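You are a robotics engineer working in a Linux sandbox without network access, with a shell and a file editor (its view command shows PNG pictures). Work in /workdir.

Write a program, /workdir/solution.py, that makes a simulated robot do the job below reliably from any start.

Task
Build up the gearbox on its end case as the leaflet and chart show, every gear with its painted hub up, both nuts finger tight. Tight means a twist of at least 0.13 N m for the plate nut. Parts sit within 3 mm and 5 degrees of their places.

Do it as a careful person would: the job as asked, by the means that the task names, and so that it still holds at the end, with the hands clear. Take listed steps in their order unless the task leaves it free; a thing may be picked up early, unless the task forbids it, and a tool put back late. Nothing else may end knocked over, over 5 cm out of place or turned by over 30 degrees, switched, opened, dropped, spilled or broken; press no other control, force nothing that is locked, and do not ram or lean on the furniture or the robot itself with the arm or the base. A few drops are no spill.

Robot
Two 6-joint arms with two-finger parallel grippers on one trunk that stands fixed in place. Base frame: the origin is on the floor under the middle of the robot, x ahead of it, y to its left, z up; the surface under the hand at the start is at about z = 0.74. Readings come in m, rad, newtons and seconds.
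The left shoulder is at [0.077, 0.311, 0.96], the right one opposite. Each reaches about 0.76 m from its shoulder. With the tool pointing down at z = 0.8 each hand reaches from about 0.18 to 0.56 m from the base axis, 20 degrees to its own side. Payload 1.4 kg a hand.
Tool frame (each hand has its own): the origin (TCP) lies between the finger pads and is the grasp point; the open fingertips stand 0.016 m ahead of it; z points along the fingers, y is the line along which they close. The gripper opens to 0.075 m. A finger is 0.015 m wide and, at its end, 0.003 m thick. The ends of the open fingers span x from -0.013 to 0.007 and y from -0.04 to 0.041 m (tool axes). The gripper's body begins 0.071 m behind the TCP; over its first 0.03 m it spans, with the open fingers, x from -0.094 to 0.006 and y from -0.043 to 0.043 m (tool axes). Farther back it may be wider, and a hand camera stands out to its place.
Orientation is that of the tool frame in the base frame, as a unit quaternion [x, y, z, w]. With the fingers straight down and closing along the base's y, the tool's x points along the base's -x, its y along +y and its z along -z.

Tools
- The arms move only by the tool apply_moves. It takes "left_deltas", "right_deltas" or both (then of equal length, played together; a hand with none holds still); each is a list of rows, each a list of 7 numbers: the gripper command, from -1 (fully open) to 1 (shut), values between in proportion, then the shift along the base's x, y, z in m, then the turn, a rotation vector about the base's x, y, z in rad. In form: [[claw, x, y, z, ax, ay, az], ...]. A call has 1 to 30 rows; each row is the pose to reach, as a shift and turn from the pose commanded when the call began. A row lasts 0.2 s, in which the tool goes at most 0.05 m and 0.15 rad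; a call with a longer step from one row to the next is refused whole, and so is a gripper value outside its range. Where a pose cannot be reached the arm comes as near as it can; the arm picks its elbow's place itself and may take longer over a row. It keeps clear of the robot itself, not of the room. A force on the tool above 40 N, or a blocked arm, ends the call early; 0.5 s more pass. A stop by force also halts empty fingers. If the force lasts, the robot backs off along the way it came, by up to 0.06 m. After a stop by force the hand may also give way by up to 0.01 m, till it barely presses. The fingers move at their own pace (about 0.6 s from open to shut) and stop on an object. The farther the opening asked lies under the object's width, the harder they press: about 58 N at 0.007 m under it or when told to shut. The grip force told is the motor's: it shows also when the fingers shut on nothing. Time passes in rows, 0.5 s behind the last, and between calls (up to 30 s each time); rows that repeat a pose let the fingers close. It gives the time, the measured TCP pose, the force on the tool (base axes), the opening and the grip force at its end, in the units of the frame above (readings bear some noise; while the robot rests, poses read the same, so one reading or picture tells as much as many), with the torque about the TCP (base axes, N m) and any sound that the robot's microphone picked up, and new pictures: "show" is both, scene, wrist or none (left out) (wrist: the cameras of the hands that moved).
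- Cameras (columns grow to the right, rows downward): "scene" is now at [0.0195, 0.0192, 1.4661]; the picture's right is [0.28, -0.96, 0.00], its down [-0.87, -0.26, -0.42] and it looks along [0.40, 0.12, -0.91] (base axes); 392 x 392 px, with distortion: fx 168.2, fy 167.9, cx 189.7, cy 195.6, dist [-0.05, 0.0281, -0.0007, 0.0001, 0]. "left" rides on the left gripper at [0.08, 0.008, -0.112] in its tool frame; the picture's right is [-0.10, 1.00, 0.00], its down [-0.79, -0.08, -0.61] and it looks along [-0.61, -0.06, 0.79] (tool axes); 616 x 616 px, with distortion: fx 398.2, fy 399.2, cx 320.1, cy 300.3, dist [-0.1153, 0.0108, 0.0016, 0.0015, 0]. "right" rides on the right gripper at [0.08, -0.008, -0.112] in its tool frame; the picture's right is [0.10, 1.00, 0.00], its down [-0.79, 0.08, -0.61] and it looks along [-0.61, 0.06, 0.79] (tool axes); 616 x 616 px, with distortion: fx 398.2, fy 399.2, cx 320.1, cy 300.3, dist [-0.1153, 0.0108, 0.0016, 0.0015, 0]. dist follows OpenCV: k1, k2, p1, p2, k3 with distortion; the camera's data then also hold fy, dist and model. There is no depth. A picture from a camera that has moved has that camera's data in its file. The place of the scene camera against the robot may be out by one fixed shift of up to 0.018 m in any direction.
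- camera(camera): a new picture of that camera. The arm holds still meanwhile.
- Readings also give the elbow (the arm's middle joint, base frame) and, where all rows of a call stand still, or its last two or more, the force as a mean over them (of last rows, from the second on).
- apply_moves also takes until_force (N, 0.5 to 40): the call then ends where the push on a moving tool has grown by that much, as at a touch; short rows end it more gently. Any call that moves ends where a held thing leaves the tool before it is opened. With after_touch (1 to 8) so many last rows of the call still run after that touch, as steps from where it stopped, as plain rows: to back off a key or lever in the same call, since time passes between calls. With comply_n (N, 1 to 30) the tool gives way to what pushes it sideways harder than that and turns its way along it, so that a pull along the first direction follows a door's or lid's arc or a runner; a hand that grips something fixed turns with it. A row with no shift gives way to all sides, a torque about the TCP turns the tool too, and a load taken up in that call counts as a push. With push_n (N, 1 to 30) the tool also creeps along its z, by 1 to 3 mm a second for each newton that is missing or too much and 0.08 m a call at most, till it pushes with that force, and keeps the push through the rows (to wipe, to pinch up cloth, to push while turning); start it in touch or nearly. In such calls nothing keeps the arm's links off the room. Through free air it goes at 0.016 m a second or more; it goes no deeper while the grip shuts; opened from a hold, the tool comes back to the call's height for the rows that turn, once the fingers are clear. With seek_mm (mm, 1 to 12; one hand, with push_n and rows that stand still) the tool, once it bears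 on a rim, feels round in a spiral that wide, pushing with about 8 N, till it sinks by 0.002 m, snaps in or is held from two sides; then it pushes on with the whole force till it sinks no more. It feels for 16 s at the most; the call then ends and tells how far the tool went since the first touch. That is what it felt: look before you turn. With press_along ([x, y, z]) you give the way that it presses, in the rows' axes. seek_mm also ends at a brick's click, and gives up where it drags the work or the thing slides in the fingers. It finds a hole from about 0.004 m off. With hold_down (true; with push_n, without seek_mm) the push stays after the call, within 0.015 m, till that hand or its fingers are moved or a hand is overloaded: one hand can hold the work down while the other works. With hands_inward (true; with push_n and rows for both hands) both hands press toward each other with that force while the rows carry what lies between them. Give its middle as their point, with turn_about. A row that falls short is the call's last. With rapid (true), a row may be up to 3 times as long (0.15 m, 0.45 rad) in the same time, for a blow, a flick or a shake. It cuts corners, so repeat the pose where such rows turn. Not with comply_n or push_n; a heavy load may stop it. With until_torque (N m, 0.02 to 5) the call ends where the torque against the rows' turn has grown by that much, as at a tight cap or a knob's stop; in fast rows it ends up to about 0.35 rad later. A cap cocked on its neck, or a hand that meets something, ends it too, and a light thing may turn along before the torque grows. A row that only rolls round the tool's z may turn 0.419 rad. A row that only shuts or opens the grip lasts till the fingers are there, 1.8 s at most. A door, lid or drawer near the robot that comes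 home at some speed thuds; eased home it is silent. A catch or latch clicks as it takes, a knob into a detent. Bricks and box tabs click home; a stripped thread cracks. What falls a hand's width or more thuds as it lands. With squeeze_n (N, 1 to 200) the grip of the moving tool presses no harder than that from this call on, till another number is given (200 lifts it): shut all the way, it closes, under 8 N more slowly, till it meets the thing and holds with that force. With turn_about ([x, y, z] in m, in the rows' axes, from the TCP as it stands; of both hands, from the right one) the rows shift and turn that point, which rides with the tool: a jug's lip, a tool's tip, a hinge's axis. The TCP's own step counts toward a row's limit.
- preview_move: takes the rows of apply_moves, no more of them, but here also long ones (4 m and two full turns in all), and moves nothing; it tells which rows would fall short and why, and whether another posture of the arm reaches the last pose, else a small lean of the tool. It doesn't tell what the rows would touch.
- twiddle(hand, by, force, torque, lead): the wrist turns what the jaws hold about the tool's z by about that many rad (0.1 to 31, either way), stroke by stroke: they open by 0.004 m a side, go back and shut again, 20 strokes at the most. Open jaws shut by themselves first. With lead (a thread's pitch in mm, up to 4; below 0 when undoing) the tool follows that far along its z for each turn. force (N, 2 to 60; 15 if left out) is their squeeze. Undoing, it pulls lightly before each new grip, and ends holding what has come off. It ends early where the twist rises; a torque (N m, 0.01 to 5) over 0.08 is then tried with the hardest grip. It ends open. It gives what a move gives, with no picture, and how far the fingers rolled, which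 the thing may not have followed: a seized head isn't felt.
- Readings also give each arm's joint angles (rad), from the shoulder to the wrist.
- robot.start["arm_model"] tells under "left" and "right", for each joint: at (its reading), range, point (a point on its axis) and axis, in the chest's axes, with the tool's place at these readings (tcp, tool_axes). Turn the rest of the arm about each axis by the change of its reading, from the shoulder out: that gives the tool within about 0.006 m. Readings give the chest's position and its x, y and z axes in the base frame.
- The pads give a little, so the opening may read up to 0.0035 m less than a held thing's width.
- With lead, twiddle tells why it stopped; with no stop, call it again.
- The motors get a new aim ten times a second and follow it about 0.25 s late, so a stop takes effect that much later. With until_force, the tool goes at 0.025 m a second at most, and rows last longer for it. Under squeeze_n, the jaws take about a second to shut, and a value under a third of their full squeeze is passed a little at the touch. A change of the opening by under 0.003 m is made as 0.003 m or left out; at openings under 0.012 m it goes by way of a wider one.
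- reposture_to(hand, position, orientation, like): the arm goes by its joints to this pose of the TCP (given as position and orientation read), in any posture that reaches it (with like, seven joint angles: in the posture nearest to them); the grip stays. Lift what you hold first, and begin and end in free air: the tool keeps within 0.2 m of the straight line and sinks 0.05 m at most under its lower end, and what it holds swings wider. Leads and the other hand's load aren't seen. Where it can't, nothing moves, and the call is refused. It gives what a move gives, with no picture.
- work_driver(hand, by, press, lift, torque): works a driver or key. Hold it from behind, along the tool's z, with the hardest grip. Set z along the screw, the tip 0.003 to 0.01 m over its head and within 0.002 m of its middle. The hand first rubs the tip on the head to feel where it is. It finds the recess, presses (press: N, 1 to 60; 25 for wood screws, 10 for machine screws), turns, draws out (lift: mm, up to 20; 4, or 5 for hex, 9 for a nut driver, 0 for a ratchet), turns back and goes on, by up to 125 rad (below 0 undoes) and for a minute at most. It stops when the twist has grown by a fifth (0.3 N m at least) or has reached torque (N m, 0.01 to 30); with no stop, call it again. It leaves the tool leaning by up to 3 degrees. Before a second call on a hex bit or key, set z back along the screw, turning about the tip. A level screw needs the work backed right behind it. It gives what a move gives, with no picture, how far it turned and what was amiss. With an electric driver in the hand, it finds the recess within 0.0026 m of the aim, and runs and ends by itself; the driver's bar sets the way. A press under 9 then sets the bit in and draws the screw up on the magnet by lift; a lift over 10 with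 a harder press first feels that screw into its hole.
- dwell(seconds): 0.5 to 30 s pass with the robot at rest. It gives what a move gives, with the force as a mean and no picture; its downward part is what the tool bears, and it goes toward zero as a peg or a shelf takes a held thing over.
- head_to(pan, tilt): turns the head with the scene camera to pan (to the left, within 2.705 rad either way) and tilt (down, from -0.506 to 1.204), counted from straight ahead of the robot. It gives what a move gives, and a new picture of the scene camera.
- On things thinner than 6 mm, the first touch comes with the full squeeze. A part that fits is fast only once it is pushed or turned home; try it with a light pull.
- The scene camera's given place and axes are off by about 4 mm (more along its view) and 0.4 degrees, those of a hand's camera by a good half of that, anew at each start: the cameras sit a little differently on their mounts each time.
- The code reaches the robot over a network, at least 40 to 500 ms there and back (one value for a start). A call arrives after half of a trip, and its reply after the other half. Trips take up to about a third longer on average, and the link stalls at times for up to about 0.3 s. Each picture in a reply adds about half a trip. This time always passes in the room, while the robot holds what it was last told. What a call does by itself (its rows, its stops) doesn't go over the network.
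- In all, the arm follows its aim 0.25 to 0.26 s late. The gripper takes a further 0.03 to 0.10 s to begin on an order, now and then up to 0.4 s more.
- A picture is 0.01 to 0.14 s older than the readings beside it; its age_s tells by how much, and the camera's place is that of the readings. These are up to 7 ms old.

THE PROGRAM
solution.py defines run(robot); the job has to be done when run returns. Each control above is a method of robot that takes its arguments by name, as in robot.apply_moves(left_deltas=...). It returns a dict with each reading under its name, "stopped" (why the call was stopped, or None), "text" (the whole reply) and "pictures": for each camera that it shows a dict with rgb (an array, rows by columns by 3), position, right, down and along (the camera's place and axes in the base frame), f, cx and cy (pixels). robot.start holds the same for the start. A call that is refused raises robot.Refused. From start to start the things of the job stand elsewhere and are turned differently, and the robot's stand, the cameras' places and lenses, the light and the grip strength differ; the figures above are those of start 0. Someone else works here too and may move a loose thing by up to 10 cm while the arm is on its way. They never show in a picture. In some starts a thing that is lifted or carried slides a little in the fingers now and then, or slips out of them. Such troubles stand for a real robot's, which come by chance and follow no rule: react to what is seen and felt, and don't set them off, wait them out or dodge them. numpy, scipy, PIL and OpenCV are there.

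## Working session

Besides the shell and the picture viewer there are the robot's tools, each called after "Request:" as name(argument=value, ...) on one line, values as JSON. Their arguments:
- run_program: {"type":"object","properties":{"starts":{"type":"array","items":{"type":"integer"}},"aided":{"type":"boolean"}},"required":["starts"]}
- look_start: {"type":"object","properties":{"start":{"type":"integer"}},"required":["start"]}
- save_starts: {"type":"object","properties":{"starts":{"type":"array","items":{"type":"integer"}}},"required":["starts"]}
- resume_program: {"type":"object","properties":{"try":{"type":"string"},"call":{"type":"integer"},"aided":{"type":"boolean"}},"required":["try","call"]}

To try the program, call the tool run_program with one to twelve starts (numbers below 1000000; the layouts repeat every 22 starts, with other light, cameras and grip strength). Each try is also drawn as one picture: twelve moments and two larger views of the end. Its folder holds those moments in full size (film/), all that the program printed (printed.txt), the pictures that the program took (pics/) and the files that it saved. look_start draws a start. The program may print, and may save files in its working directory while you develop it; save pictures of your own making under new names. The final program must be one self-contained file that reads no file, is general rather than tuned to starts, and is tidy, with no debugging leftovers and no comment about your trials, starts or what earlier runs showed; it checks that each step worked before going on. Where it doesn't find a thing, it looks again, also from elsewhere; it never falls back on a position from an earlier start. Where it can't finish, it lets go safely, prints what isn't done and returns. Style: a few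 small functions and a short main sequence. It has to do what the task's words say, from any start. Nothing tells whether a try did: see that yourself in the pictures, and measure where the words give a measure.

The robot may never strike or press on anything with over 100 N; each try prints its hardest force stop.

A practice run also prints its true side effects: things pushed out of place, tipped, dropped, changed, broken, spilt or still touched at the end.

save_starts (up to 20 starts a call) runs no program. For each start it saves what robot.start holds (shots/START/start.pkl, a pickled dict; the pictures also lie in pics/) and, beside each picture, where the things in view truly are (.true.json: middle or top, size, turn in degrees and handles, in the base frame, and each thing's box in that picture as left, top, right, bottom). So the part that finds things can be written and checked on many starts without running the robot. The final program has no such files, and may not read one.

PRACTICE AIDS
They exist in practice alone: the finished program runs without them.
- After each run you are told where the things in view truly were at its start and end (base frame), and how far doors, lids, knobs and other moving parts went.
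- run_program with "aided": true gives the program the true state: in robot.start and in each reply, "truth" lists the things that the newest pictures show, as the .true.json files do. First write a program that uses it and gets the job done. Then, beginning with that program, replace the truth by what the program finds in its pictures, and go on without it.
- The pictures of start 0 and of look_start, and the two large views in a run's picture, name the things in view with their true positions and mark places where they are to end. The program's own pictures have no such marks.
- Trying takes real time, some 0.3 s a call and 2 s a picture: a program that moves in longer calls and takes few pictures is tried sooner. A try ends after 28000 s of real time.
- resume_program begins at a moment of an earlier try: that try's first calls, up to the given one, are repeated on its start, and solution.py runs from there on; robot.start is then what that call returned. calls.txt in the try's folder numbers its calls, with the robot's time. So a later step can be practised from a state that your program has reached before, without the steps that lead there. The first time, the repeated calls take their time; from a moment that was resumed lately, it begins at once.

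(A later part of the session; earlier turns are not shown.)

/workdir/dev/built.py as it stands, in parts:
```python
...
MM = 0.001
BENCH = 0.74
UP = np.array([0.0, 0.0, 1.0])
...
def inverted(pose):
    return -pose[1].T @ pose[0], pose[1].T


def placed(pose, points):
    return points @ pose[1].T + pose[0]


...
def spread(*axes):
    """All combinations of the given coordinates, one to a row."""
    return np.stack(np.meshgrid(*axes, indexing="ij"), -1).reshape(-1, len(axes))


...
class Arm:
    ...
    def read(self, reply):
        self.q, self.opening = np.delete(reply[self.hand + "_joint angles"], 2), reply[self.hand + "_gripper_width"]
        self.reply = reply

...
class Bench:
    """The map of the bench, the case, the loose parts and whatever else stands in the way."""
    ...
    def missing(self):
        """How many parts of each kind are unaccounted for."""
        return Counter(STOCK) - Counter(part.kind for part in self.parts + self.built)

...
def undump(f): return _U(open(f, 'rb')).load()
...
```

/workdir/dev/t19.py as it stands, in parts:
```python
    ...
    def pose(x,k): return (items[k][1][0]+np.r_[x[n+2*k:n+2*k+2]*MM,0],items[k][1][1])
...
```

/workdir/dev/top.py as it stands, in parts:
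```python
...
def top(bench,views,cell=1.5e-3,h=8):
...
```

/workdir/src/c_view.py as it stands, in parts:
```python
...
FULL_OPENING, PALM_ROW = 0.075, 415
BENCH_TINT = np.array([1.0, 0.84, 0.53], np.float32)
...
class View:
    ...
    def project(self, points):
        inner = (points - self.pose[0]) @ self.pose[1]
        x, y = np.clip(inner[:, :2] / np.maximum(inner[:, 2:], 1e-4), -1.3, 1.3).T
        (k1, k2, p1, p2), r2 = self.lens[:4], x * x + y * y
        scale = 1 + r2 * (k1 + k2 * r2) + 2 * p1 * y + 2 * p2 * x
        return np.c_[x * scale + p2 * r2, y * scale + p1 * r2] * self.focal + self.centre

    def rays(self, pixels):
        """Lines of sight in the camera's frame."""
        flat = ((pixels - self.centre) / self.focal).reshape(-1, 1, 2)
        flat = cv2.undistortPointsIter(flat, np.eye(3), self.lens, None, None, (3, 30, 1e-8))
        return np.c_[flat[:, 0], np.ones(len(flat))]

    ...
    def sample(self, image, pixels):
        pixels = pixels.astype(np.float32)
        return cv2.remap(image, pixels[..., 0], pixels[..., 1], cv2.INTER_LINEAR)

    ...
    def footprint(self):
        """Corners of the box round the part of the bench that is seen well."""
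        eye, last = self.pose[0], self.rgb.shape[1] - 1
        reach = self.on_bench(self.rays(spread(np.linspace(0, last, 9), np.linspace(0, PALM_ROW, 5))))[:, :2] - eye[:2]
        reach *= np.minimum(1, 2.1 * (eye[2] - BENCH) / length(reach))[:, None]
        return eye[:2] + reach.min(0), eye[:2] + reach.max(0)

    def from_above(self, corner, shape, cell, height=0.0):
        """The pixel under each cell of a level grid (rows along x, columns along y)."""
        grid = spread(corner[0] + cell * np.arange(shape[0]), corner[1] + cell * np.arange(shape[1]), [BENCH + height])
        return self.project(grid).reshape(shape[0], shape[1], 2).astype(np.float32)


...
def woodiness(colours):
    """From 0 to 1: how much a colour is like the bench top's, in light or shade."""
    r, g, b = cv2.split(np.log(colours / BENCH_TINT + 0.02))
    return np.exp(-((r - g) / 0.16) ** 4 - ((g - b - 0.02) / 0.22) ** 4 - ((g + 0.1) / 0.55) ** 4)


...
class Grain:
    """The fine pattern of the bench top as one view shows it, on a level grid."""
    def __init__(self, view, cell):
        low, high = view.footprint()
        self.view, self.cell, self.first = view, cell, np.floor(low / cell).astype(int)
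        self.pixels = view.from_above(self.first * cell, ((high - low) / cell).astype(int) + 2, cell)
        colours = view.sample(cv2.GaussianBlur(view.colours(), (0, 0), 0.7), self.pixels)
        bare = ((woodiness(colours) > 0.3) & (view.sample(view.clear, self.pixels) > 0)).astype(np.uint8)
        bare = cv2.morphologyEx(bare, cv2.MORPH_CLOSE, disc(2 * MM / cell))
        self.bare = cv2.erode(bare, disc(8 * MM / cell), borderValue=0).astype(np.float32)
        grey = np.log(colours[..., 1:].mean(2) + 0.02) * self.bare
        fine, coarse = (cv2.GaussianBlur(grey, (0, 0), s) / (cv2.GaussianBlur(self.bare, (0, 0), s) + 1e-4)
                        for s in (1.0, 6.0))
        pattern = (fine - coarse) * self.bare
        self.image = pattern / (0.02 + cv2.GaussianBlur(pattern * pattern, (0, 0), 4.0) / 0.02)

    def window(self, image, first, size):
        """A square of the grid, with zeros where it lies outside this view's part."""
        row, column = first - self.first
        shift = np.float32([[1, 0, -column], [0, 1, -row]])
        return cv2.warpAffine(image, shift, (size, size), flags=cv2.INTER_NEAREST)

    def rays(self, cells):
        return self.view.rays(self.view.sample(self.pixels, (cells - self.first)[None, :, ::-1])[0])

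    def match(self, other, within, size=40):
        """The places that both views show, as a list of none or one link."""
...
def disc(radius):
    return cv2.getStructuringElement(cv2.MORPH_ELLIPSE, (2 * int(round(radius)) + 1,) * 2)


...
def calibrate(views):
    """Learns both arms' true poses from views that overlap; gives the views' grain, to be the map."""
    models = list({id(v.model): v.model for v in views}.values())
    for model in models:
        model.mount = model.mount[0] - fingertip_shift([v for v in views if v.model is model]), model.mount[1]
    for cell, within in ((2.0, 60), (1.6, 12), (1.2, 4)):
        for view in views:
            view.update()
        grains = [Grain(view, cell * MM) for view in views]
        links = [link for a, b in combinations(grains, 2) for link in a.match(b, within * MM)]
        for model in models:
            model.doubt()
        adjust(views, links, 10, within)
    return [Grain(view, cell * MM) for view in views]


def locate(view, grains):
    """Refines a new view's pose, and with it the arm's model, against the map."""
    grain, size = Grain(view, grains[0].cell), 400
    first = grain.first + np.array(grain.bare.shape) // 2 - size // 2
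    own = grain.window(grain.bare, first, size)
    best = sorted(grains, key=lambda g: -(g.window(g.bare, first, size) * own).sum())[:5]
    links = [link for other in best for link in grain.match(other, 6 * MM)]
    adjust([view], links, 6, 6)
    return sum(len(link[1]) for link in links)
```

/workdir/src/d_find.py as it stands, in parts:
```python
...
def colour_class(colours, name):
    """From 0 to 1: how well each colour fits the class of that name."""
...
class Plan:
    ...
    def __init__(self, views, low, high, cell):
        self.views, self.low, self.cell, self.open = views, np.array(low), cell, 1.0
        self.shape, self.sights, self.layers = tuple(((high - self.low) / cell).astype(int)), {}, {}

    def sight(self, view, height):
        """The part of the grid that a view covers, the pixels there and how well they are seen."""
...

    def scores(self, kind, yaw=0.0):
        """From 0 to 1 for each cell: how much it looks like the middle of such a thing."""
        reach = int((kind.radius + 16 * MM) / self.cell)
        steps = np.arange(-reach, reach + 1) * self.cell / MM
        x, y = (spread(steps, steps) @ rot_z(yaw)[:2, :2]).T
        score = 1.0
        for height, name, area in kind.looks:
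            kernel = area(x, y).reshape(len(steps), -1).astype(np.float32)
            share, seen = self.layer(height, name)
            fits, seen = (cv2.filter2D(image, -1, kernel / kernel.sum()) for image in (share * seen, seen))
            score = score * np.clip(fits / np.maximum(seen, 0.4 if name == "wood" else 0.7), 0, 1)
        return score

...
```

```bash
cd /workdir && cat src/h_work.py; for f in dev/hook.py dev/mk.sh dev/rs.sh dev/e6.py dev/e9.py dev/e12.py dev/lg.sh dev/lib.py dev/ov.py; do echo "#### $f"; cat $f; done
```

```text
# ---------------------------------------------------------------- taking and placing parts

HOVER = 14 * MM
STEPS = np.arange(-8, 8.1, 0.8) * MM
ORDER = [(YELLOW, SHORT), (RED, RIGHT), (WHITE, LEFT), (HUB, RIGHT), (SLEEVE, LEFT), (ORANGE, RIGHT), (YELLOW, LEFT),
         (SLEEVE, RIGHT), (SLEEVE, LEFT), (BLUE, RIGHT), (GREEN, LEFT), (HUB, RIGHT), (SLEEVE, LEFT), (GREEN, RIGHT),
         (BLUE, LEFT), (BEARING, RIGHT), (BEARING, LEFT)]


def travel(arm, bench, pose, look=True):
    """Takes the hand over everything to a pose, and there a picture."""
    if arm.adrift:
        arm.glide(raised(arm.tool(), max(0.96 - arm.tool()[0][2], 0)), 0.035)
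        arm.reposture(arm.aim)
    room, aims = route(arm, pose, bench.obstacles())
    if room < 19 * MM:
        note('  room', room * 1e3)
    if room < 6 * MM:
        raise Trouble(f"the {arm.hand} arm has no free way")
    done = arm.play(aims + aims[-1:], look)
    check_grip(arm)
    if not done:
        raise Trouble(f"the {arm.hand} arm was stopped on its way")
    if look:
        orient(arm, bench)


def check_grip(arm):
    if arm.held and arm.opening < 2 * arm.held.kind.neck - 7 * MM:
        kind, arm.held = arm.held.kind, None
        raise Trouble(f"the {kind.name} slipped out")


def park(arm, bench):
    rest = look_pose(*LOOKS[arm.hand][-1])
    if length(arm.tool()[0] - rest[0]) > 0.04:
        travel(arm, bench, rest, look=False)
    arm.adrift = True


def orient(arm, bench):
    """Places the arm's newest picture on the map."""
    view, clear = arm.view, arm.view.clear.copy()
    bench.hide_case(view)
    if arm.held:
        view.hide(arm.held.balls(view.tool())[:, :3])
    before = view.tool()
    count = locate(view, bench.grains)
    view.clear = clear
    note('   loc', count, difference(view.tool(), before) * 1e3)


def loose_site(bench, part):
    return Site(part.pose, bench.obstacles(part), 12 * MM, {PLATE: 2, NUT: 6}.get(part.kind, 0))


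def post_site(bench, post):
    seat = bench.seat(post)
    falls = np.arange(4 * MM, np.clip(post.top - seat - 10 * MM, 5 * MM, 55 * MM), 8 * MM)
    return Site((bench.at(post, seat), bench.case[1]), bench.obstacles(), 10 * MM, 0, post.top + HOVER - seat, tuple(falls))


def pick(bench, part, grip):
    """Takes a loose part, after a close look at it."""
    arm, kind = grip.arm, part.kind
    arm.gap = 2 * kind.neck + 12 * MM
    travel(arm, bench, raised(holding(grip.inner, part.pose[0], grip.yaw), 40 * MM))
    keep('see', arm.view, part)
    pose, share = measure(arm.view, part, part.pose, spread(STEPS, STEPS, *[[0]] * 4), [2 * MM, 2 * MM, 0.4 * MM, 0, 0, 0])
    note('   see %.2f' % share, (pose[0] - part.pose[0]) * 1e3)
    bench.parts.remove(part)
    if share < 0.4:
        raise Trouble(f"the {kind.name} is not where it was")
    low = holding(grip.inner, pose[0], grip.yaw)
    arm.glide(raised(low, 17 * MM), 10 * MM)
    arm.poise(low, 12 * MM, 2 * MM)
    arm.lower(low[0][2], PUSH)
    arm.grip(0, squeeze_n=SQUEEZE)
    off = difference(arm.tool(), low)
    note('   down', off * 1e3, 'width %.1f' % (arm.opening * 1e3), arm.reply[arm.hand + '_force'])
    if abs(arm.opening - 2 * kind.neck + 1.5 * MM) > 3 * MM or off[2] > 4 * MM:
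        raise Trouble(f"the {kind.name} was not gripped well")
    position, R = carried(inverted(arm.tool()), (pose[0], rot_z(grip.yaw)))
    arm.held = Part(kind, (position * [1, 0, 1], R))


def check_hold(arm):
    """Measures in the newest picture how the part now lies in the fingers."""
    check_grip(arm)
    view, tool = arm.view, arm.view.tool()
    slips = spread(STEPS, [0], STEPS, [0], np.linspace(-0.4, 0.4, 17), [0]) @ block_diag(tool[1], tool[1]).T
    pose, share = measure(view, arm.held, carried(tool, arm.held.pose), slips, [1.2 * MM] * 3 + [0.02] * 3)
    inner = carried(inverted(tool), pose)
    note('   held %.2f' % share, difference(inner, arm.held.pose) * 1e3)
    if share > 0.45:
        arm.held.pose = inner
    view.hide(arm.held.balls(tool)[:, :3])


def aim_over(arm, bench):
    """Measures the held part and the case in one picture; gives the case's pose as that picture has it."""
    keep('over', arm.view, arm.held, bench.case, bench.seat(LEFT))
    check_hold(arm)
    case, seen = fit_edges([arm.view], lambda eye: case_outline(eye, bench.seat(RIGHT)), bench.case, [1 * MM] * 3 + [0.002] * 3, (4, 3, 2))
    note('   case %.2f' % seen, difference(case, bench.case) * 1e3)
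    return case if seen > 0.3 else bench.case


def put_down(bench, grip, place):
    """Stands the held part on the bench and lets it go."""
    arm, kind = grip.arm, grip.arm.held.kind
    low = holding(arm.held.pose, place, grip.yaw)
    travel(arm, bench, raised(low, 25 * MM), look=False)
    arm.settle(low, 12 * MM)
    arm.lower(low[0][2], 0.5)
    position, R = carried(arm.tool(), arm.held.pose)
    bench.parts.append(Part(kind, standing(position, bearing_of(R[:, 0]))))
    arm.held = None
    arm.grip(2 * kind.neck + 12 * MM)
    arm.glide(raised(low, 30 * MM))


def thread(bench, post, grip):
    """Puts the held part on a shaft, takes it as far down as the hand can follow, and lets it go."""
    arm, kind, seat = grip.arm, grip.arm.held.kind, bench.seat(post)

    def pose_at(case, height):
        return holding(arm.held.pose, placed(case, [post.x, post.y, height]), grip.yaw)

    travel(arm, bench, pose_at(bench.case, post.top + HOVER), look=False)
    for attempt in range(4):
        arm.settle(pose_at(bench.case, post.top + HOVER), look=True)
        check_grip(arm)
        case = aim_over(arm, bench)
        top = pose_at(case, post.top - 1 * MM)
        arm.poise(top, 10 * MM, 1.2 * MM)
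        arm.lower(top[0][2] - 6 * MM, 1.5)
        off = difference(arm.tool(), top)
        note('   on', off * 1e3, arm.reply[arm.hand + '_force'])
        if off[2] < -2.5 * MM:
            break
        arm.glide(pose_at(case, post.top + HOVER), 8 * MM)
    else:
        raise Trouble(f"the {kind.name} did not go on its shaft")
    low, clear = pose_at(case, seat + grip.fall), pose_at(case, post.top + HOVER)
    arm.glide(low, 6 * MM, push=0.5)
    note('   low', difference(arm.tool(), low) * 1e3, arm.reply[arm.hand + '_force'])
    arm.held = None
    arm.grip(2 * kind.neck + 10 * MM, look=True)
    part = Part(kind, (placed(case, [post.x, post.y, seat]), case[1]))
    keep('after', arm.view, [part], case)
    arm.view.hide(placed(case, np.vstack([arc(post.x, post.y, z, post.radius)[:, :3] for z in (seat + kind.height, post.top + 0.01)])))
    pose, share = measure(arm.view, part, part.pose, spread([0], [0], np.arange(-10, 60, 0.5) * MM, *[[0]] * 3), [1 * MM] * 3 + [0] * 3)
    note('   seat %.2f' % share, (pose[0] - part.pose[0]) * 1e3)
    bench.built.append(Part(kind, (bench.at(post, seat), bench.case[1])))
    arm.glide(clear, 20 * MM)


def look_again(arms, bench, near):
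    """Looks for what is missing: first round a place, then all over the bench."""
    sights = sorted(zip(bench.grains, [(arm, look) for arm in arms for look in LOOKS[arm.hand]]),
                    key=lambda sight: length(sight[0].view.pose[0] - near) + 1 - sight[0].view.sees(near[None])[0])
    views = []
    for batch in (sights[:2], sights[2:5], sights[5:]):
        for _, (arm, look) in sorted(batch, key=lambda sight: sight[1][0].side) if bench.missing() else []:
            make_way(arms, bench, arm)
            arm.gap = FULL_OPENING
            travel(arm, bench, look_pose(*look))
            bench.hide_case(arm.view)
            views.append(arm.view)
        if bench.missing():
            keep('look', views, bench)
            bench.search(views)


def make_way(arms, bench, arm):
    for other in arms:
        if other is not arm:
            park(other, bench)


def fit(arms, bench, kind, post):
    for attempt in range(6):
        puts = grips(arms, kind, post_site(bench, post))
        ways = [(take.cost + put.cost, part, take, put) for part in bench.parts if part.kind is kind
                for put in puts for take in [best_grip(put.arm, kind, put.inner, loose_site(bench, part))]]
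        cost, part, take, put = min(ways, key=lambda way: way[0], default=(np.inf,) * 4)
        if cost == np.inf:
            raise Trouble(f"no way to fit the {kind.name}")
        arm = take.arm
        note('  >', kind.name, arm.hand, 'cost %.1f' % cost, np.degrees([np.arccos(-take.inner[1][2, 2]), take.yaw, put.yaw]), 'fall', put.fall * 1e3)
        make_way(arms, bench, arm)
        try:
            pick(bench, part, take)
            return thread(bench, post, put)
        except Trouble as trouble:
            note(trouble)
            if arm.held:
                raise
            arm.grip(2 * kind.neck + 12 * MM)
            look_again(arms, bench, np.r_[arm.tool()[0][:2], BENCH])
    raise Trouble(f"the {kind.name} could not be fitted")


#### dev/hook.py


# ======== development harness
import pickle, os, time, sys, io, traceback
np.set_printoptions(precision=1, suppress=True, linewidth=200)
class _P(pickle.Pickler):
    def persistent_id(s, o):
        if o is _R[0]: return ('robot',)
        if isinstance(o, type) and globals().get(o.__name__) is o and o.__module__ == __name__: return ('cls', o.__name__)
        if isinstance(o, Kind): return ('kind', o.name)
        if o is _G[0]: return ('grains', _G[1])
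class _U(pickle.Unpickler):
    def persistent_load(s, p):
        if p[0] == 'robot': return _R[0]
        if p[0] == 'grains':
            if _G[1] != p[1]:
                _G[1] = p[1]; _G[0] = [Grain(v, 1.2e-3) for v in undump(p[1])]
            return _G[0]
        if p[0] == 'cls': return globals()[p[1]]
        return next(k for k in globals().values() if isinstance(k, Kind) and k.name == p[1])
_R = [object()]; _G = [object(), None]
def keep_map(bench):
    f = os.path.abspath('map.pkl'); dump([g.view for g in bench.grains], f); _G[:] = bench.grains, f
def dump(o, f):
    with open(f, 'wb') as h: _P(h).dump(o)
def undump(f): return _U(open(f, 'rb')).load()
class Spy:
    def __init__(s, robot): s.r = robot; s.start = robot.start; s.Refused = robot.Refused; s.n = 0; s.log = open('log.txt', 'a'); s.truth = None; s.t = robot.start['t']
    def __getattr__(s, name):
        def call(**k):
            o = getattr(s.r, name)(**k); s.n += 1; s.t = o.get('t', s.t)
            extra = [l for l in o['text'].split('\n') if not l.startswith(('left_', 'right_', 'chest', 'head', 't:')) and 'joints allow' not in l]
            print(s.n, o.get('t'), name, {a: (len(b) if isinstance(b, list) and 'deltas' in a else b) for a, b in k.items()}, o.get('stopped'), extra, file=s.log, flush=True)
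            if o.get('stopped') or extra: print('  !', s.n, o.get('stopped'), str(extra)[:300])
            if o.get('truth'): s.truth = o['truth']
            return o
        return call
def note(*a):
    if not str(a[0]).startswith('  ') or VERBOSE: print(*a)
    if hasattr(_R[0], 'log'): print('#', *a, file=_R[0].log, flush=True)
VERBOSE = False; DROOP = False
def keep(tag, *o): dump(o, f'k{_R[0].n:03d}_{tag}.pkl')
PUSH=1.0; SQUEEZE=200
#### dev/mk.sh
#!/bin/bash
# mk.sh experiment.py
cd /workdir; cat src/*.py dev/hook.py "$@" > solution.py; python -c "import ast;ast.parse(open('solution.py').read())"
#### dev/rs.sh
#!/bin/bash
# rs.sh state.pkl upto [experiment]
cd /workdir; echo "STATE='/workdir/$1'; UPTO=$2" > /tmp/st.py; dev/mk.sh /tmp/st.py ${3:-dev/e9.py}
#### dev/e6.py
DROOP=True
def run(robot):
    robot=_R[0]=Spy(robot)
    arms=[Arm(robot,h) for h in('left','right')]
    bench=Bench(survey(arms)); keep_map(bench)
    try:
        for kind,post in ORDER:
            keep('state',arms,bench)
            fit(arms,bench,kind,post)
    except Trouble as e: note('TROUBLE',e)
    keep('state',arms,bench)
#### dev/e9.py
def run(robot):
    robot=_R[0]=Spy(robot)
    arms,bench=undump(STATE)
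    try:
        for kind,post in ORDER[len(bench.built):UPTO]:
            keep('state',arms,bench)
            fit(arms,bench,kind,post)
    except Trouble as e: note('TROUBLE',e)
    keep('state',arms,bench)
#### dev/e12.py
def run(robot):
    robot=_R[0]=Spy(robot)
    arms=[Arm(robot,h) for h in('left','right')]
    bench=Bench(survey(arms)); keep_map(bench)
    keep('state',arms,bench)
    if bench.missing(): print('missing',[(k.name,n) for k,n in bench.missing().items()])
#### dev/lg.sh
#!/bin/bash
# lg.sh run : notes only
grep -v "None \[\]$" /workdir/runs/$1/log.txt | grep -v "#    found" | sed 's/\] [a-zA-Z ]* \[[-0-9., e]*\]$/]/' | cut -c1-${2:-170}
#### dev/lib.py
import glob,sys,os,pickle,time
_src=''.join(open(f).read() for f in sorted(glob.glob('/workdir/src/*.py'))+['/workdir/dev/hook.py'])
open('/workdir/dev/built.py','w').write(_src)
sys.path.insert(0,'/workdir/dev')
from built import *
np.set_printoptions(precision=2,suppress=True,linewidth=200)
def nominal(h,s=0):
    st=pickle.load(open(f'/workdir/shots/{s}/start.pkl','rb')); p=st['pictures'][h]
    tool=(np.array(st[h+'_position']),Rotation.from_quat(st[h+'_orientation']).as_matrix())
    return carried(inverted(tool),(np.array(p['position']),Rotation.from_matrix(np.array([p['right'],p['down'],p['along']]).T).as_matrix()))
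def oldviews(run):
    L=[e for e in pickle.load(open(run+'/log.pkl','rb')) if e['h'] in e['pics']]
    M={h:Model(sd,nominal(h)) for h,sd in(('left',1),('right',-1))}; V=[]
    for e in L:
        h=e['h']; q=np.delete(e['o'][h+'_joint angles'],2)
        v=View(e['pics'][h],M[h],q,np.clip((q-e['qc'])/.008,-1,1),0,e['o'][h+'_gripper_width']); v.truth=e.get('truth'); v.h=h; V.append(v)
    return M,V
#### dev/ov.py
import sys; sys.path.insert(0,'/workdir/dev')
from lib import *
def crop(view,centre,sets,half=70,sc=4,label='',gamma=.7):
    c=np.clip(view.project(centre[None])[0].astype(int),half,616-half); x0,y0=c-half
    im=cv2.resize(view.rgb[y0:y0+2*half,x0:x0+2*half],None,fx=sc,fy=sc,interpolation=cv2.INTER_CUBIC)
    im=np.ascontiguousarray((255*(im[...,::-1]/255.)**gamma).astype(np.uint8))
    for pts,col in sets:
        for p in view.project(pts): cv2.circle(im,tuple(np.rint((p-(x0,y0)+.5)*sc-.5).astype(int).tolist()),1,col,-1)
    im=np.ascontiguousarray(im[::-1,::-1]); cv2.putText(im,label,(3,14),0,.5,(0,0,255),1); return im
def sheet(ims,cols,out='/workdir/pics/m.png'):
    ims=list(ims)
    while len(ims)%cols: ims.append(ims[0]*0)
    cv2.imwrite(out,np.vstack([np.hstack(ims[i:i+cols]) for i in range(0,len(ims),cols)]))
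def outl(view,kind,pose): return placed(pose,part_outline(kind,placed(inverted(pose),view.pose[0]))[:,:3])
def caseo(view,case): return placed(case,case_outline(placed(inverted(case),view.pose[0]))[:,:3])
def show(f,**k):
    o=undump(f); v=o[0]; lab=f.split('/')[-2][4:]+f.split('/')[-1][:-4]
    if '_see' in f or '_grip' in f: return crop(v,o[1].pose[0]+UP*.01,[(outl(v,o[1].kind,o[1].pose),(255,0,255))],label=lab,**k)
    if '_over' in f:
        P=carried(v.tool(),o[1].pose); return crop(v,P[0],[(outl(v,o[1].kind,P),(255,0,255)),(caseo(v,o[2]),(0,255,0))],label=lab,**k)
    if '_after' in f: return crop(v,o[1][-1].pose[0]+UP*.01,[(outl(v,o[1][-1].kind,o[1][-1].pose),(255,0,255)),(caseo(v,o[2]),(0,255,0))],label=lab,**k)
if __name__=='__main__':
    cols,half,sc=map(int,sys.argv[1:4])
    sheet([show(f,half=half,sc=sc) for f in sys.argv[4:]],cols)
```

View /workdir/start0/pics/000_scene.png

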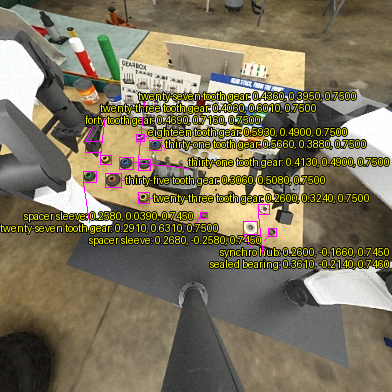

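```bash
cd /workdir && ls -la runs/019_start10 runs/019_start9 | head -60; tail -5 runs/019_start10/log.txt; tail -5 runs/019_start10/calls.txt; free -m; cat dev/t17.py dev/lay.py dev/top.py
```

```text
runs/019_start10:
total 27916
drwxr-xr-x  4 agent agent     4096 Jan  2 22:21 .
drwxr-xr-x 39 agent agent     4096 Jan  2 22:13 ..
-rw-r--r--  1 agent agent      385 Jan  1  1970 calls.txt
drwxr-xr-x  2 agent agent     4096 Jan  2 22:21 film
-rw-r--r--  1 agent agent  1065015 Jan  1  1970 film.png
-rw-r--r--  1 agent agent  3082001 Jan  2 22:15 k018_state.pkl
-rw-r--r--  1 agent agent     2546 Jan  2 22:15 log.txt
-rw-r--r--  1 agent agent 24338267 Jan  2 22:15 map.pkl
drwxr-xr-x  2 agent agent     4096 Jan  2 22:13 pics
-rw-r--r--  1 agent agent        0 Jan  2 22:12 printed.txt
-rw-r--r--  1 agent agent    67367 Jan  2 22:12 solution.py

runs/019_start9:
total 27896
drwxr-xr-x  4 agent agent     4096 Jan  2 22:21 .
drwxr-xr-x 39 agent agent     4096 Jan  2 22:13 ..
-rw-r--r--  1 agent agent      385 Jan  1  1970 calls.txt
drwxr-xr-x  2 agent agent     4096 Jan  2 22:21 film
-rw-r--r--  1 agent agent  1050730 Jan  1  1970 film.png
-rw-r--r--  1 agent agent  3079401 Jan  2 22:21 k018_state.pkl
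-rw-r--r--  1 agent agent     2548 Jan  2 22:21 log.txt
-rw-r--r--  1 agent agent 24338267 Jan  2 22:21 map.pkl
drwxr-xr-x  2 agent agent     4096 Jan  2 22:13 pics
-rw-r--r--  1 agent agent        0 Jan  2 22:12 printed.txt
-rw-r--r--  1 agent agent    67367 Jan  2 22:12 solution.py
#    found sleeve 0.93 [ 584.1 -204.3]
#    found sleeve 0.92 [483.2 -88.2]
#    found sleeve 0.85 [ 342.4 -166. ]
#    found nut 0.71 [555.2 -18.5]
#    found nut 0.67 [ 347.2 -253.2]
14 34.4 s apply_moves
15 36.3 s apply_moves
16 39.4 s apply_moves
17 42.7 s apply_moves
18 45.4 s apply_moves
               total        used        free      shared  buff/cache   available
Mem:            3984         343        3500          13         362        3641
Swap:              0           0           0
import sys; sys.path.insert(0,'/workdir/dev')
from lib import *
for r in sys.argv[1:]:
    arms,bench=undump(glob.glob(r+'/k018_state.pkl')[0]); bench.built=[]
    for a in arms:
        a.bias=np.zeros(6)
        if isinstance(a.model.leftovers,list): a.model.leftovers=np.array([np.r_[x] for x in a.model.leftovers[::-1]])
    t=time.time()
    for kind,post in ORDER:
        T=grips(arms,kind,post_site(bench,kind,post))
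        ways=[(take.cost+put.cost,part,take,put) for part in bench.parts if part.kind is kind for put in T if put.cost<np.inf for take in [best_grip(put.arm,kind,loose_site(bench,part),put.lean)]]
        b=min(T,key=lambda g:g.cost)
        if not ways: print(kind.name,'NO TARGET'); part=[p for p in bench.parts if p.kind is kind][0]
        else:
            c,part,take,put=min(ways,key=lambda w:w[0])
            print('%-12s'%kind.name,take.arm.hand[0],'%.1f'%c,np.degrees([take.lean,take.yaw,put.yaw]).round(),put.fall*1e3,'| best put',b.arm.hand[0],'%.1f'%b.cost,np.degrees([b.lean,b.yaw]).round(),b.fall*1e3, '' if c<np.inf else 'src %.1f'%min(g.cost for g in grips(arms,kind,loose_site(bench,part))))
        bench.parts.remove(part); bench.built.append(Part(kind,(bench.at(post,bench.seat(post)),bench.case[1])))
    print(r,time.time()-t)
import json,glob,numpy as np,pickle
def layout(s):
    T=[]
    for f in glob.glob(f'/workdir/shots/{s}/pics/*.true.json'):
        for t in json.load(open(f))['things']:
            p=t['centre']
            if not any(u[0]==t['name'] and np.allclose(u[1],p) for u in T): T.append((t['name'],np.array(p),t))
    return T
if __name__=='__main__':
  for s in range(20):
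    T=layout(s)
    r=sorted([(min(np.hypot(p[0]-.06,p[1]-.3),np.hypot(p[0]-.06,p[1]+.3)).round(3),n[:9]) for n,p,t in T])
    gap=min(np.linalg.norm(a[1][:2]-b[1][:2])-a[2]['size'][0]/2-b[2]['size'][0]/2 for i,a in enumerate(T) for b in T[:i] if 'plate' not in a[0]+b[0])
    print(s,len(T),'gap',round(gap*1e3),'min',float(r[0][0]),[(float(a),b) for a,b in r[-4:]])
import sys; sys.path.insert(0,'/workdir/dev')
from lib import *
import built
def top(bench,views,cell=1.5e-3,h=8):
    plan=Plan(views,*AREA,cell); tot=np.zeros(plan.shape+(3,),np.float32); seen=np.zeros(plan.shape,np.float32)
    for v in views:
        if plan.sight(v,h):
            part,px,w=plan.sight(v,h); tot[part]+=v.sample(v.colours(),px)*(w**2)[...,None]; seen[part]+=w**2
    im=np.ascontiguousarray(np.clip(tot/(seen[...,None]+1e-12)*210,0,255).astype(np.uint8))
    for x,y,r,t in bench.obstacles(): cv2.circle(im,plan.cells((x,y)).tolist(),int(r/cell),(255,0,255),1)
    cv2.polylines(im,[plan.cells(bench.outline)],True,(0,255,255),1)
    return im[::-1,::-1,::-1]
if __name__=='__main__':
    ims=[]
    for r in sys.argv[2:]:
        arms,bench=undump(glob.glob(r+'/k*_state.pkl')[0]); ims.append(top(bench,[g.view for g in bench.grains]))
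    while len(ims)%2: ims.append(ims[0]*0)
    cv2.imwrite(sys.argv[1],np.vstack([np.hstack(ims[i:i+2]) for i in range(0,len(ims),2)]))
```

```bash
cd /workdir && cat > /tmp/mem.py <<'E'
import sys; sys.path.insert(0,'/workdir/dev')
from lib import *
import resource
views=undump('/workdir/runs/019_start10/map.pkl')
print(resource.getrusage(0).ru_maxrss/1e3)
t=time.process_time(); b=Bench(views)
print(resource.getrusage(0).ru_maxrss/1e3, time.process_time()-t, b.missing())
E
python /tmp/mem.py; ls -la --time-style=full-iso runs/019_start*/k018_state.pkl runs/019_start*/film.png; cat /sys/fs/cgroup/memory.max /sys/fs/cgroup/memory.events 2>/dev/null; dmesg 2>/dev/null | tail; df -h /workdir /tmp; du -sh runs
```

```text
102.988
666.368 35.801280090999995 Counter()
-rw-r--r-- 1 agent agent 1086264 1970-01-01 00:00:00.000000000 +0000 runs/019_start1/film.png
-rw-r--r-- 1 agent agent 3079557 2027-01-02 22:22:10.938804327 +0000 runs/019_start1/k018_state.pkl
-rw-r--r-- 1 agent agent 1065015 1970-01-01 00:00:00.000000000 +0000 runs/019_start10/film.png
-rw-r--r-- 1 agent agent 3082001 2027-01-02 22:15:07.070788835 +0000 runs/019_start10/k018_state.pkl
-rw-r--r-- 1 agent agent 1133520 1970-01-01 00:00:00.000000000 +0000 runs/019_start2/film.png
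-rw-r--r-- 1 agent agent 3079276 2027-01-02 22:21:29.934802828 +0000 runs/019_start2/k018_state.pkl
-rw-r--r-- 1 agent agent 1097660 1970-01-01 00:00:00.000000000 +0000 runs/019_start3/film.png
-rw-r--r-- 1 agent agent 3079584 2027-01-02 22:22:20.424823950 +0000 runs/019_start3/k018_state.pkl
-rw-r--r-- 1 agent agent 1053015 1970-01-01 00:00:00.000000000 +0000 runs/019_start4/film.png
-rw-r--r-- 1 agent agent 3081037 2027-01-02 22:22:16.162804518 +0000 runs/019_start4/k018_state.pkl
-rw-r--r-- 1 agent agent 1016781 1970-01-01 00:00:00.000000000 +0000 runs/019_start5/film.png
-rw-r--r-- 1 agent agent 3080213 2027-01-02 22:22:13.594804424 +0000 runs/019_start5/k018_state.pkl
-rw-r--r-- 1 agent agent 1082588 1970-01-01 00:00:00.000000000 +0000 runs/019_start6/film.png
-rw-r--r-- 1 agent agent 3082171 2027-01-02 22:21:23.422802590 +0000 runs/019_start6/k018_state.pkl
-rw-r--r-- 1 agent agent 1081504 1970-01-01 00:00:00.000000000 +0000 runs/019_start7/film.png
-rw-r--r-- 1 agent agent 3079907 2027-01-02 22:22:12.258804375 +0000 runs/019_start7/k018_state.pkl
-rw-r--r-- 1 agent agent 1050730 1970-01-01 00:00:00.000000000 +0000 runs/019_start9/film.png
-rw-r--r-- 1 agent agent 3079401 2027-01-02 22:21:25.682802673 +0000 runs/019_start9/k018_state.pkl
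Filesystem      Size  Used Avail Use% Mounted on
/dev/vda        252G  3.4G   78G   5% /
/dev/vda        252G  3.4G   78G   5% /
2.0G	runs
```

```bash
cd /workdir && python dev/top.py pics/m.png runs/019_start1 runs/019_start2 runs/019_start3 runs/019_start4 && python dev/lay.py
```

```text
0 16 gap 41 min 0.201 [(0.514, 'thirty-on'), (0.519, 'synchro h'), (0.566, 'eighteen '), (0.583, 'forty too')]
1 16 gap 32 min 0.311 [(0.533, 'thirty-on'), (0.555, 'spacer sl'), (0.618, 'forty too'), (0.663, 'spacer sl')]
2 16 gap 28 min 0.293 [(0.569, 'forty too'), (0.574, 'synchro h'), (0.612, 'eighteen '), (0.634, 'thirty-on')]
3 16 gap 42 min 0.306 [(0.511, 'twenty-th'), (0.59, 'forty too'), (0.617, 'eighteen '), (0.648, 'thirty-on')]
4 16 gap 30 min 0.25 [(0.537, 'thirty-on'), (0.613, 'eighteen '), (0.623, 'forty too'), (0.634, 'spacer sl')]
5 16 gap 43 min 0.298 [(0.614, 'thirty-on'), (0.64, 'forty too'), (0.645, 'spacer sl'), (0.657, 'spacer sl')]
6 16 gap 32 min 0.217 [(0.507, 'synchro h'), (0.516, 'thirty-on'), (0.53, 'spacer sl'), (0.578, 'spacer sl')]
7 16 gap 34 min 0.305 [(0.574, 'eighteen '), (0.593, 'thirty-on'), (0.652, 'forty too'), (0.683, 'synchro h')]
8 16 gap 31 min 0.288 [(0.528, 'eighteen '), (0.595, 'forty too'), (0.635, 'thirty-on'), (0.661, 'spacer sl')]
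9 16 gap 34 min 0.309 [(0.591, 'synchro h'), (0.599, 'thirty-on'), (0.6, 'forty too'), (0.64, 'eighteen ')]
10 16 gap 23 min 0.213 [(0.517, 'synchro h'), (0.538, 'spacer sl'), (0.565, 'eighteen '), (0.577, 'forty too')]
11 16 gap 34 min 0.298 [(0.629, 'eighteen '), (0.644, 'thirty-on'), (0.658, 'spacer sl'), (0.664, 'spacer sl')]
12 16 gap 33 min 0.296 [(0.552, 'synchro h'), (0.598, 'thirty-on'), (0.606, 'forty too'), (0.633, 'eighteen ')]
13 16 gap 28 min 0.292 [(0.577, 'thirty-on'), (0.586, 'eighteen '), (0.59, 'synchro h'), (0.705, 'forty too')]
14 16 gap 23 min 0.323 [(0.616, 'forty too'), (0.624, 'spacer sl'), (0.625, 'thirty-on'), (0.654, 'eighteen ')]
15 16 gap 32 min 0.21 [(0.522, 'eighteen '), (0.528, 'sealed be'), (0.577, 'forty too'), (0.611, 'spacer sl')]
16 16 gap 35 min 0.203 [(0.547, 'eighteen '), (0.562, 'spacer sl'), (0.595, 'synchro h'), (0.622, 'forty too')]
17 16 gap 32 min 0.257 [(0.597, 'thirty-on'), (0.611, 'sealed be'), (0.63, 'spacer sl'), (0.632, 'forty too')]
18 16 gap 28 min 0.33 [(0.613, 'forty too'), (0.634, 'thirty-on'), (0.642, 'sealed be'), (0.672, 'spacer sl')]
19 16 gap 26 min 0.193 [(0.526, 'spacer sl'), (0.538, 'spacer sl'), (0.539, 'synchro h'), (0.547, 'synchro h')]
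```

View /workdir/pics/m.png

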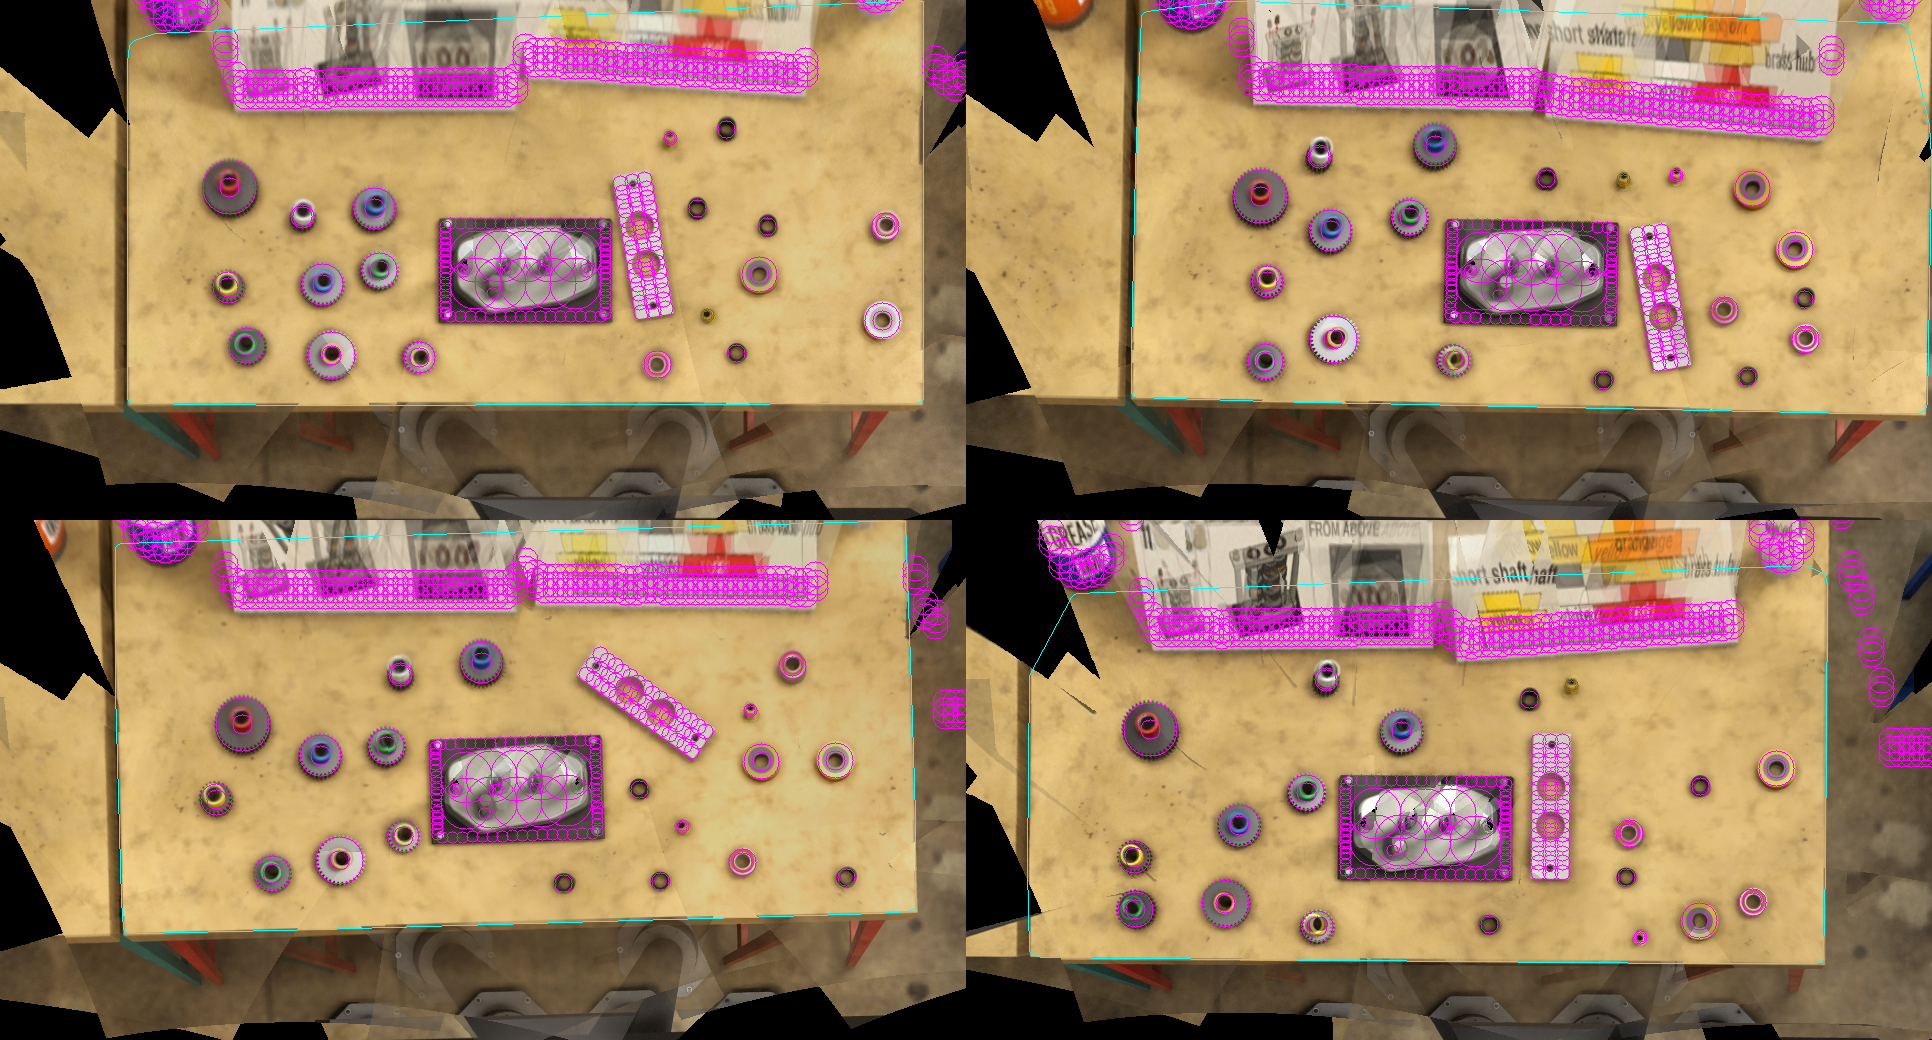

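```bash
cd /workdir && cp -r src /tmp/src_019 && python - <<'E'
import re
p='src/c_view.py'; s=open(p).read()
s=s.replace('''        """The pixel under each cell of a level grid (rows along x, columns along y)."""
        grid = spread(corner[0] + cell * np.arange(shape[0]), corner[1] + cell * np.arange(shape[1]), [BENCH + height])
        return self.project(grid).reshape(shape[0], shape[1], 2).astype(np.float32)
''','''        """The pixel under each cell of a level grid (rows along x, columns along y), worked out for every fourth."""
        x, y = (corner[k] + cell * np.arange(-2.5, shape[k] + 6, 4) for k in (0, 1))
        pixels = self.project(spread(x, y, [BENCH + height])).reshape(len(x), len(y), 2).astype(np.float32)
        return cv2.resize(pixels, None, fx=4, fy=4)[4:4 + shape[0], 4:4 + shape[1]]
''')
s=s.replace('''        self.pixels = view.from_above(self.first * cell, ((high - low) / cell).astype(int) + 2, cell)
        colours = view.sample(cv2.GaussianBlur(view.colours(), (0, 0), 0.7), self.pixels)
        bare = ((woodiness(colours) > 0.3) & (view.sample(view.clear, self.pixels) > 0)).astype(np.uint8)
        bare = cv2.morphologyEx(bare, cv2.MORPH_CLOSE, disc(2 * MM / cell))
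        self.bare = cv2.erode(bare, disc(8 * MM / cell), borderValue=0).astype(np.float32)
        grey = np.log(colours[..., 1:].mean(2) + 0.02) * self.bare
        fine, coarse = (cv2.GaussianBlur(grey, (0, 0), s) / (cv2.GaussianBlur(self.bare, (0, 0), s) + 1e-4)
                        for s in (1.0, 6.0))
        pattern = (fine - coarse) * self.bare
''','''        pixels = view.from_above(self.first * cell, ((high - low) / cell).astype(int) + 2, cell)
        colours = view.sample(cv2.GaussianBlur(view.colours(), (0, 0), 0.7), pixels)
        bare = ((woodiness(colours) > 0.3) & (view.sample(view.clear, pixels) > 0)).astype(np.uint8)
        bare = cv2.morphologyEx(bare, cv2.MORPH_CLOSE, disc(2 * MM / cell))
        self.bare = cv2.erode(bare, disc(8 * MM / cell), borderValue=0)
        grey = np.log((colours[..., 1] + colours[..., 2]) / 2 + 0.02) * self.bare
        fine, coarse = (cv2.GaussianBlur(grey, (0, 0), s) / (cv2.GaussianBlur(np.float32(self.bare), (0, 0), s) + 1e-4)
                        for s in (1.0, 6.0))
        pattern = (fine - coarse) * self.bare
''')
s=s.replace('''        return self.view.rays(self.view.sample(self.pixels, (cells - self.first)[None, :, ::-1])[0])
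''','''        return placed(inverted(self.view.pose), np.c_[cells * self.cell, np.full(len(cells), BENCH)])
''')
s=s.replace('''    best = sorted(grains, key=lambda g: -(g.window(g.bare, first, size) * own).sum())[:5]
''','''    best = sorted(grains, key=lambda g: np.count_nonzero(g.window(g.bare, first, size) & own))[-5:]
''')
s=s.replace('''        grains = [Grain(view, cell * MM) for view in views]
        links = [link for a, b in combinations(grains, 2) for link in a.match(b, within * MM)]
''','''        pairs = combinations([Grain(view, cell * MM) for view in views], 2)
        links = [link for a, b in pairs for link in a.match(b, within * MM)]
''')
s=s.replace('''    r, g, b = cv2.split(np.log(colours / BENCH_TINT + 0.02))
    return np.exp(-((r - g) / 0.16) ** 4 - ((g - b - 0.02) / 0.22) ** 4 - ((g + 0.1) / 0.55) ** 4)
''','''    r, g, b = cv2.split(np.log(colours / BENCH_TINT + 0.02))
    return np.exp(-sum(np.square(off * off) for off in ((r - g) / 0.16, (g - b - 0.02) / 0.22, (g + 0.1) / 0.55)))
''')
open(p,'w').write(s)
p='src/d_find.py'; s=open(p).read()
a=s.index('        self.shape, self.sights, self.layers'); b=s.index('    def scores(self')
s=s[:a]+'''        self.shape, self.layers = tuple(((high - self.low) / cell).astype(int)), {}

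    def sights(self, height):
        """Each view with the part of the grid that it covers, the pixels there and how well they are seen."""
        for view in self.views:
            first, last = (np.clip(((c - self.low) / self.cell).astype(int), 0, self.shape) for c in view.footprint())
            if (last > first + 1).all():
                corner, eye = self.low + first * self.cell, view.pose[0] - UP * BENCH
                pixels = view.from_above(corner, last - first, self.cell, height * MM)
                x, y = (np.float32(corner[k] - eye[k] + self.cell * np.arange(last[k] - first[k])) for k in (0, 1))
                near = 1 / (x[:, None] ** 2 + y ** 2 + np.float32(eye[2] ** 2))
                weight = view.sample(view.clear, pixels) * near * near * near * np.float32(0.1 * eye[2] ** 4)
                yield view, np.s_[first[0]:last[0], first[1]:last[1]], pixels, weight

    def layer(self, height, name):
        """A colour class at that height, and how well each cell is seen."""
        if (height, name) not in self.layers:
            total, seen = np.zeros((2, *self.shape), np.float32)
            for view, part, pixels, weight in self.sights(height):
                total[part] += view.sample(colour_class(view.colours()[:PALM_ROW], name), pixels) * weight
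                seen[part] += weight
            self.layers[height, name] = np.uint8([255 * total / (seen + 1e-9), 255 * np.minimum(seen / 0.02, 1)])
        return self.layers[height, name] / np.float32(255)

'''+s[b:]
open(p,'w').write(s)
p='dev/top.py'; s=open(p).read()
s=s.replace('''    for v in views:
        if plan.sight(v,h):
            part,px,w=plan.sight(v,h); tot''','''    for v,part,px,w in plan.sights(h):
            tot''')
open(p,'w').write(s)
E
cat > /tmp/mem.py <<'E'
import sys; sys.path.insert(0,'/workdir/dev')
from lib import *
import resource,cProfile,pstats,built
built.VERBOSE=True
views=undump('/workdir/runs/019_start10/map.pkl')
print(resource.getrusage(0).ru_maxrss/1e3)
t=time.process_time(); pr=cProfile.Profile(); b=pr.runcall(Bench,views)
print(resource.getrusage(0).ru_maxrss/1e3, time.process_time()-t, b.missing())
pstats.Stats(pr).sort_stats('tottime').print_stats(14)
E
python /tmp/mem.py | cut -c1-150; grep found runs/019_start10/log.txt; env | grep -i thread
```

```text
103.36
   found plate 0.93 [335.71 -19.18]
   found white gear 0.75 [617.22 432.03]
   found yellow gear 0.71 [426.3  393.88]
   found yellow gear 0.46 [394.66 616.53]
   found green gear 0.84 [280.15 287.48]
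   found green gear 0.83 [321.96 609.25]
   found blue gear 0.90 [434.22 522.33]
   found blue gear 0.85 [575.87 346.01]
   found orange gear 0.95 [320.59 497.17]
   found red gear 0.86 [572.02 580.49]
   found bearing 0.92 [ 258.38 -296.13]
   found bearing 0.83 [ 526.64 -205.63]
   found brass hub 0.93 [521.37  53.19]
   found brass hub 0.91 [ 527.42 -301.23]
   found sleeve 0.93 [ 458.95 -224.03]
   found sleeve 0.93 [ 583.8  -204.14]
   found sleeve 0.91 [483.01 -88.45]
   found sleeve 0.84 [ 342.3  -165.84]
   found nut 0.71 [555.04 -18.44]
   found nut 0.67 [ 347.14 -252.86]
267.196 14.254255847000001 Counter()
         2560516 function calls (2560450 primitive calls) in 13.262 seconds

   Ordered by: internal time
   List reduced from 348 to 14 due to restriction <14>

   ncalls  tottime  percall  cumtime  percall filename:lineno(function)
      520    3.691    0.007    3.691    0.007 {filter2D}
     9937    2.180    0.000    2.180    0.000 {matchTemplate}
      464    0.946    0.002    0.947    0.002 /workdir/dev/built.py:267(colours)
     1072    0.704    0.001    0.704    0.001 {remap}
      388    0.540    0.001    0.540    0.001 {GaussianBlur}
   100945    0.453    0.000    0.453    0.000 {warpAffine}
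      144    0.355    0.002    0.456    0.003 /workdir/dev/built.py:308(woodiness)
   117202    0.300    0.000    0.300    0.000 {method 'reduce' of 'numpy.ufunc' objects}
     2516    0.271    0.000    0.331    0.000 /workdir/dev/built.py:238(project)
   100945    0.246    0.000    0.699    0.000 /workdir/dev/built.py:333(window)
      128    0.246    0.002    0.292    0.002 /workdir/dev/built.py:510(tinted)
      262    0.182    0.001    2.806    0.011 /workdir/dev/built.py:547(layer)
      432    0.155    0.000    0.155    0.000 {split}


#    found plate 0.94 [335.8 -19.3]
#    found white gear 0.76 [617.4 432.1]
#    found yellow gear 0.71 [426.4 393.9]
#    found yellow gear 0.47 [394.8 616.6]
#    found green gear 0.84 [280.2 287.5]
#    found green gear 0.84 [322.  609.4]
#    found blue gear 0.91 [434.4 522.4]
#    found blue gear 0.86 [576.  346.1]
#    found orange gear 0.96 [320.7 497.2]
#    found red gear 0.87 [572.1 580.6]
#    found bearing 0.94 [ 258.5 -296.3]
#    found bearing 0.84 [ 526.9 -205.8]
#    found brass hub 0.93 [521.5  53.2]
#    found brass hub 0.92 [ 527.6 -301.4]
#    found sleeve 0.93 [ 459.2 -224.2]
#    found sleeve 0.93 [ 584.1 -204.3]
#    found sleeve 0.92 [483.2 -88.2]
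#    found sleeve 0.85 [ 342.4 -166. ]
#    found nut 0.71 [555.2 -18.5]
#    found nut 0.67 [ 347.2 -253.2]
```

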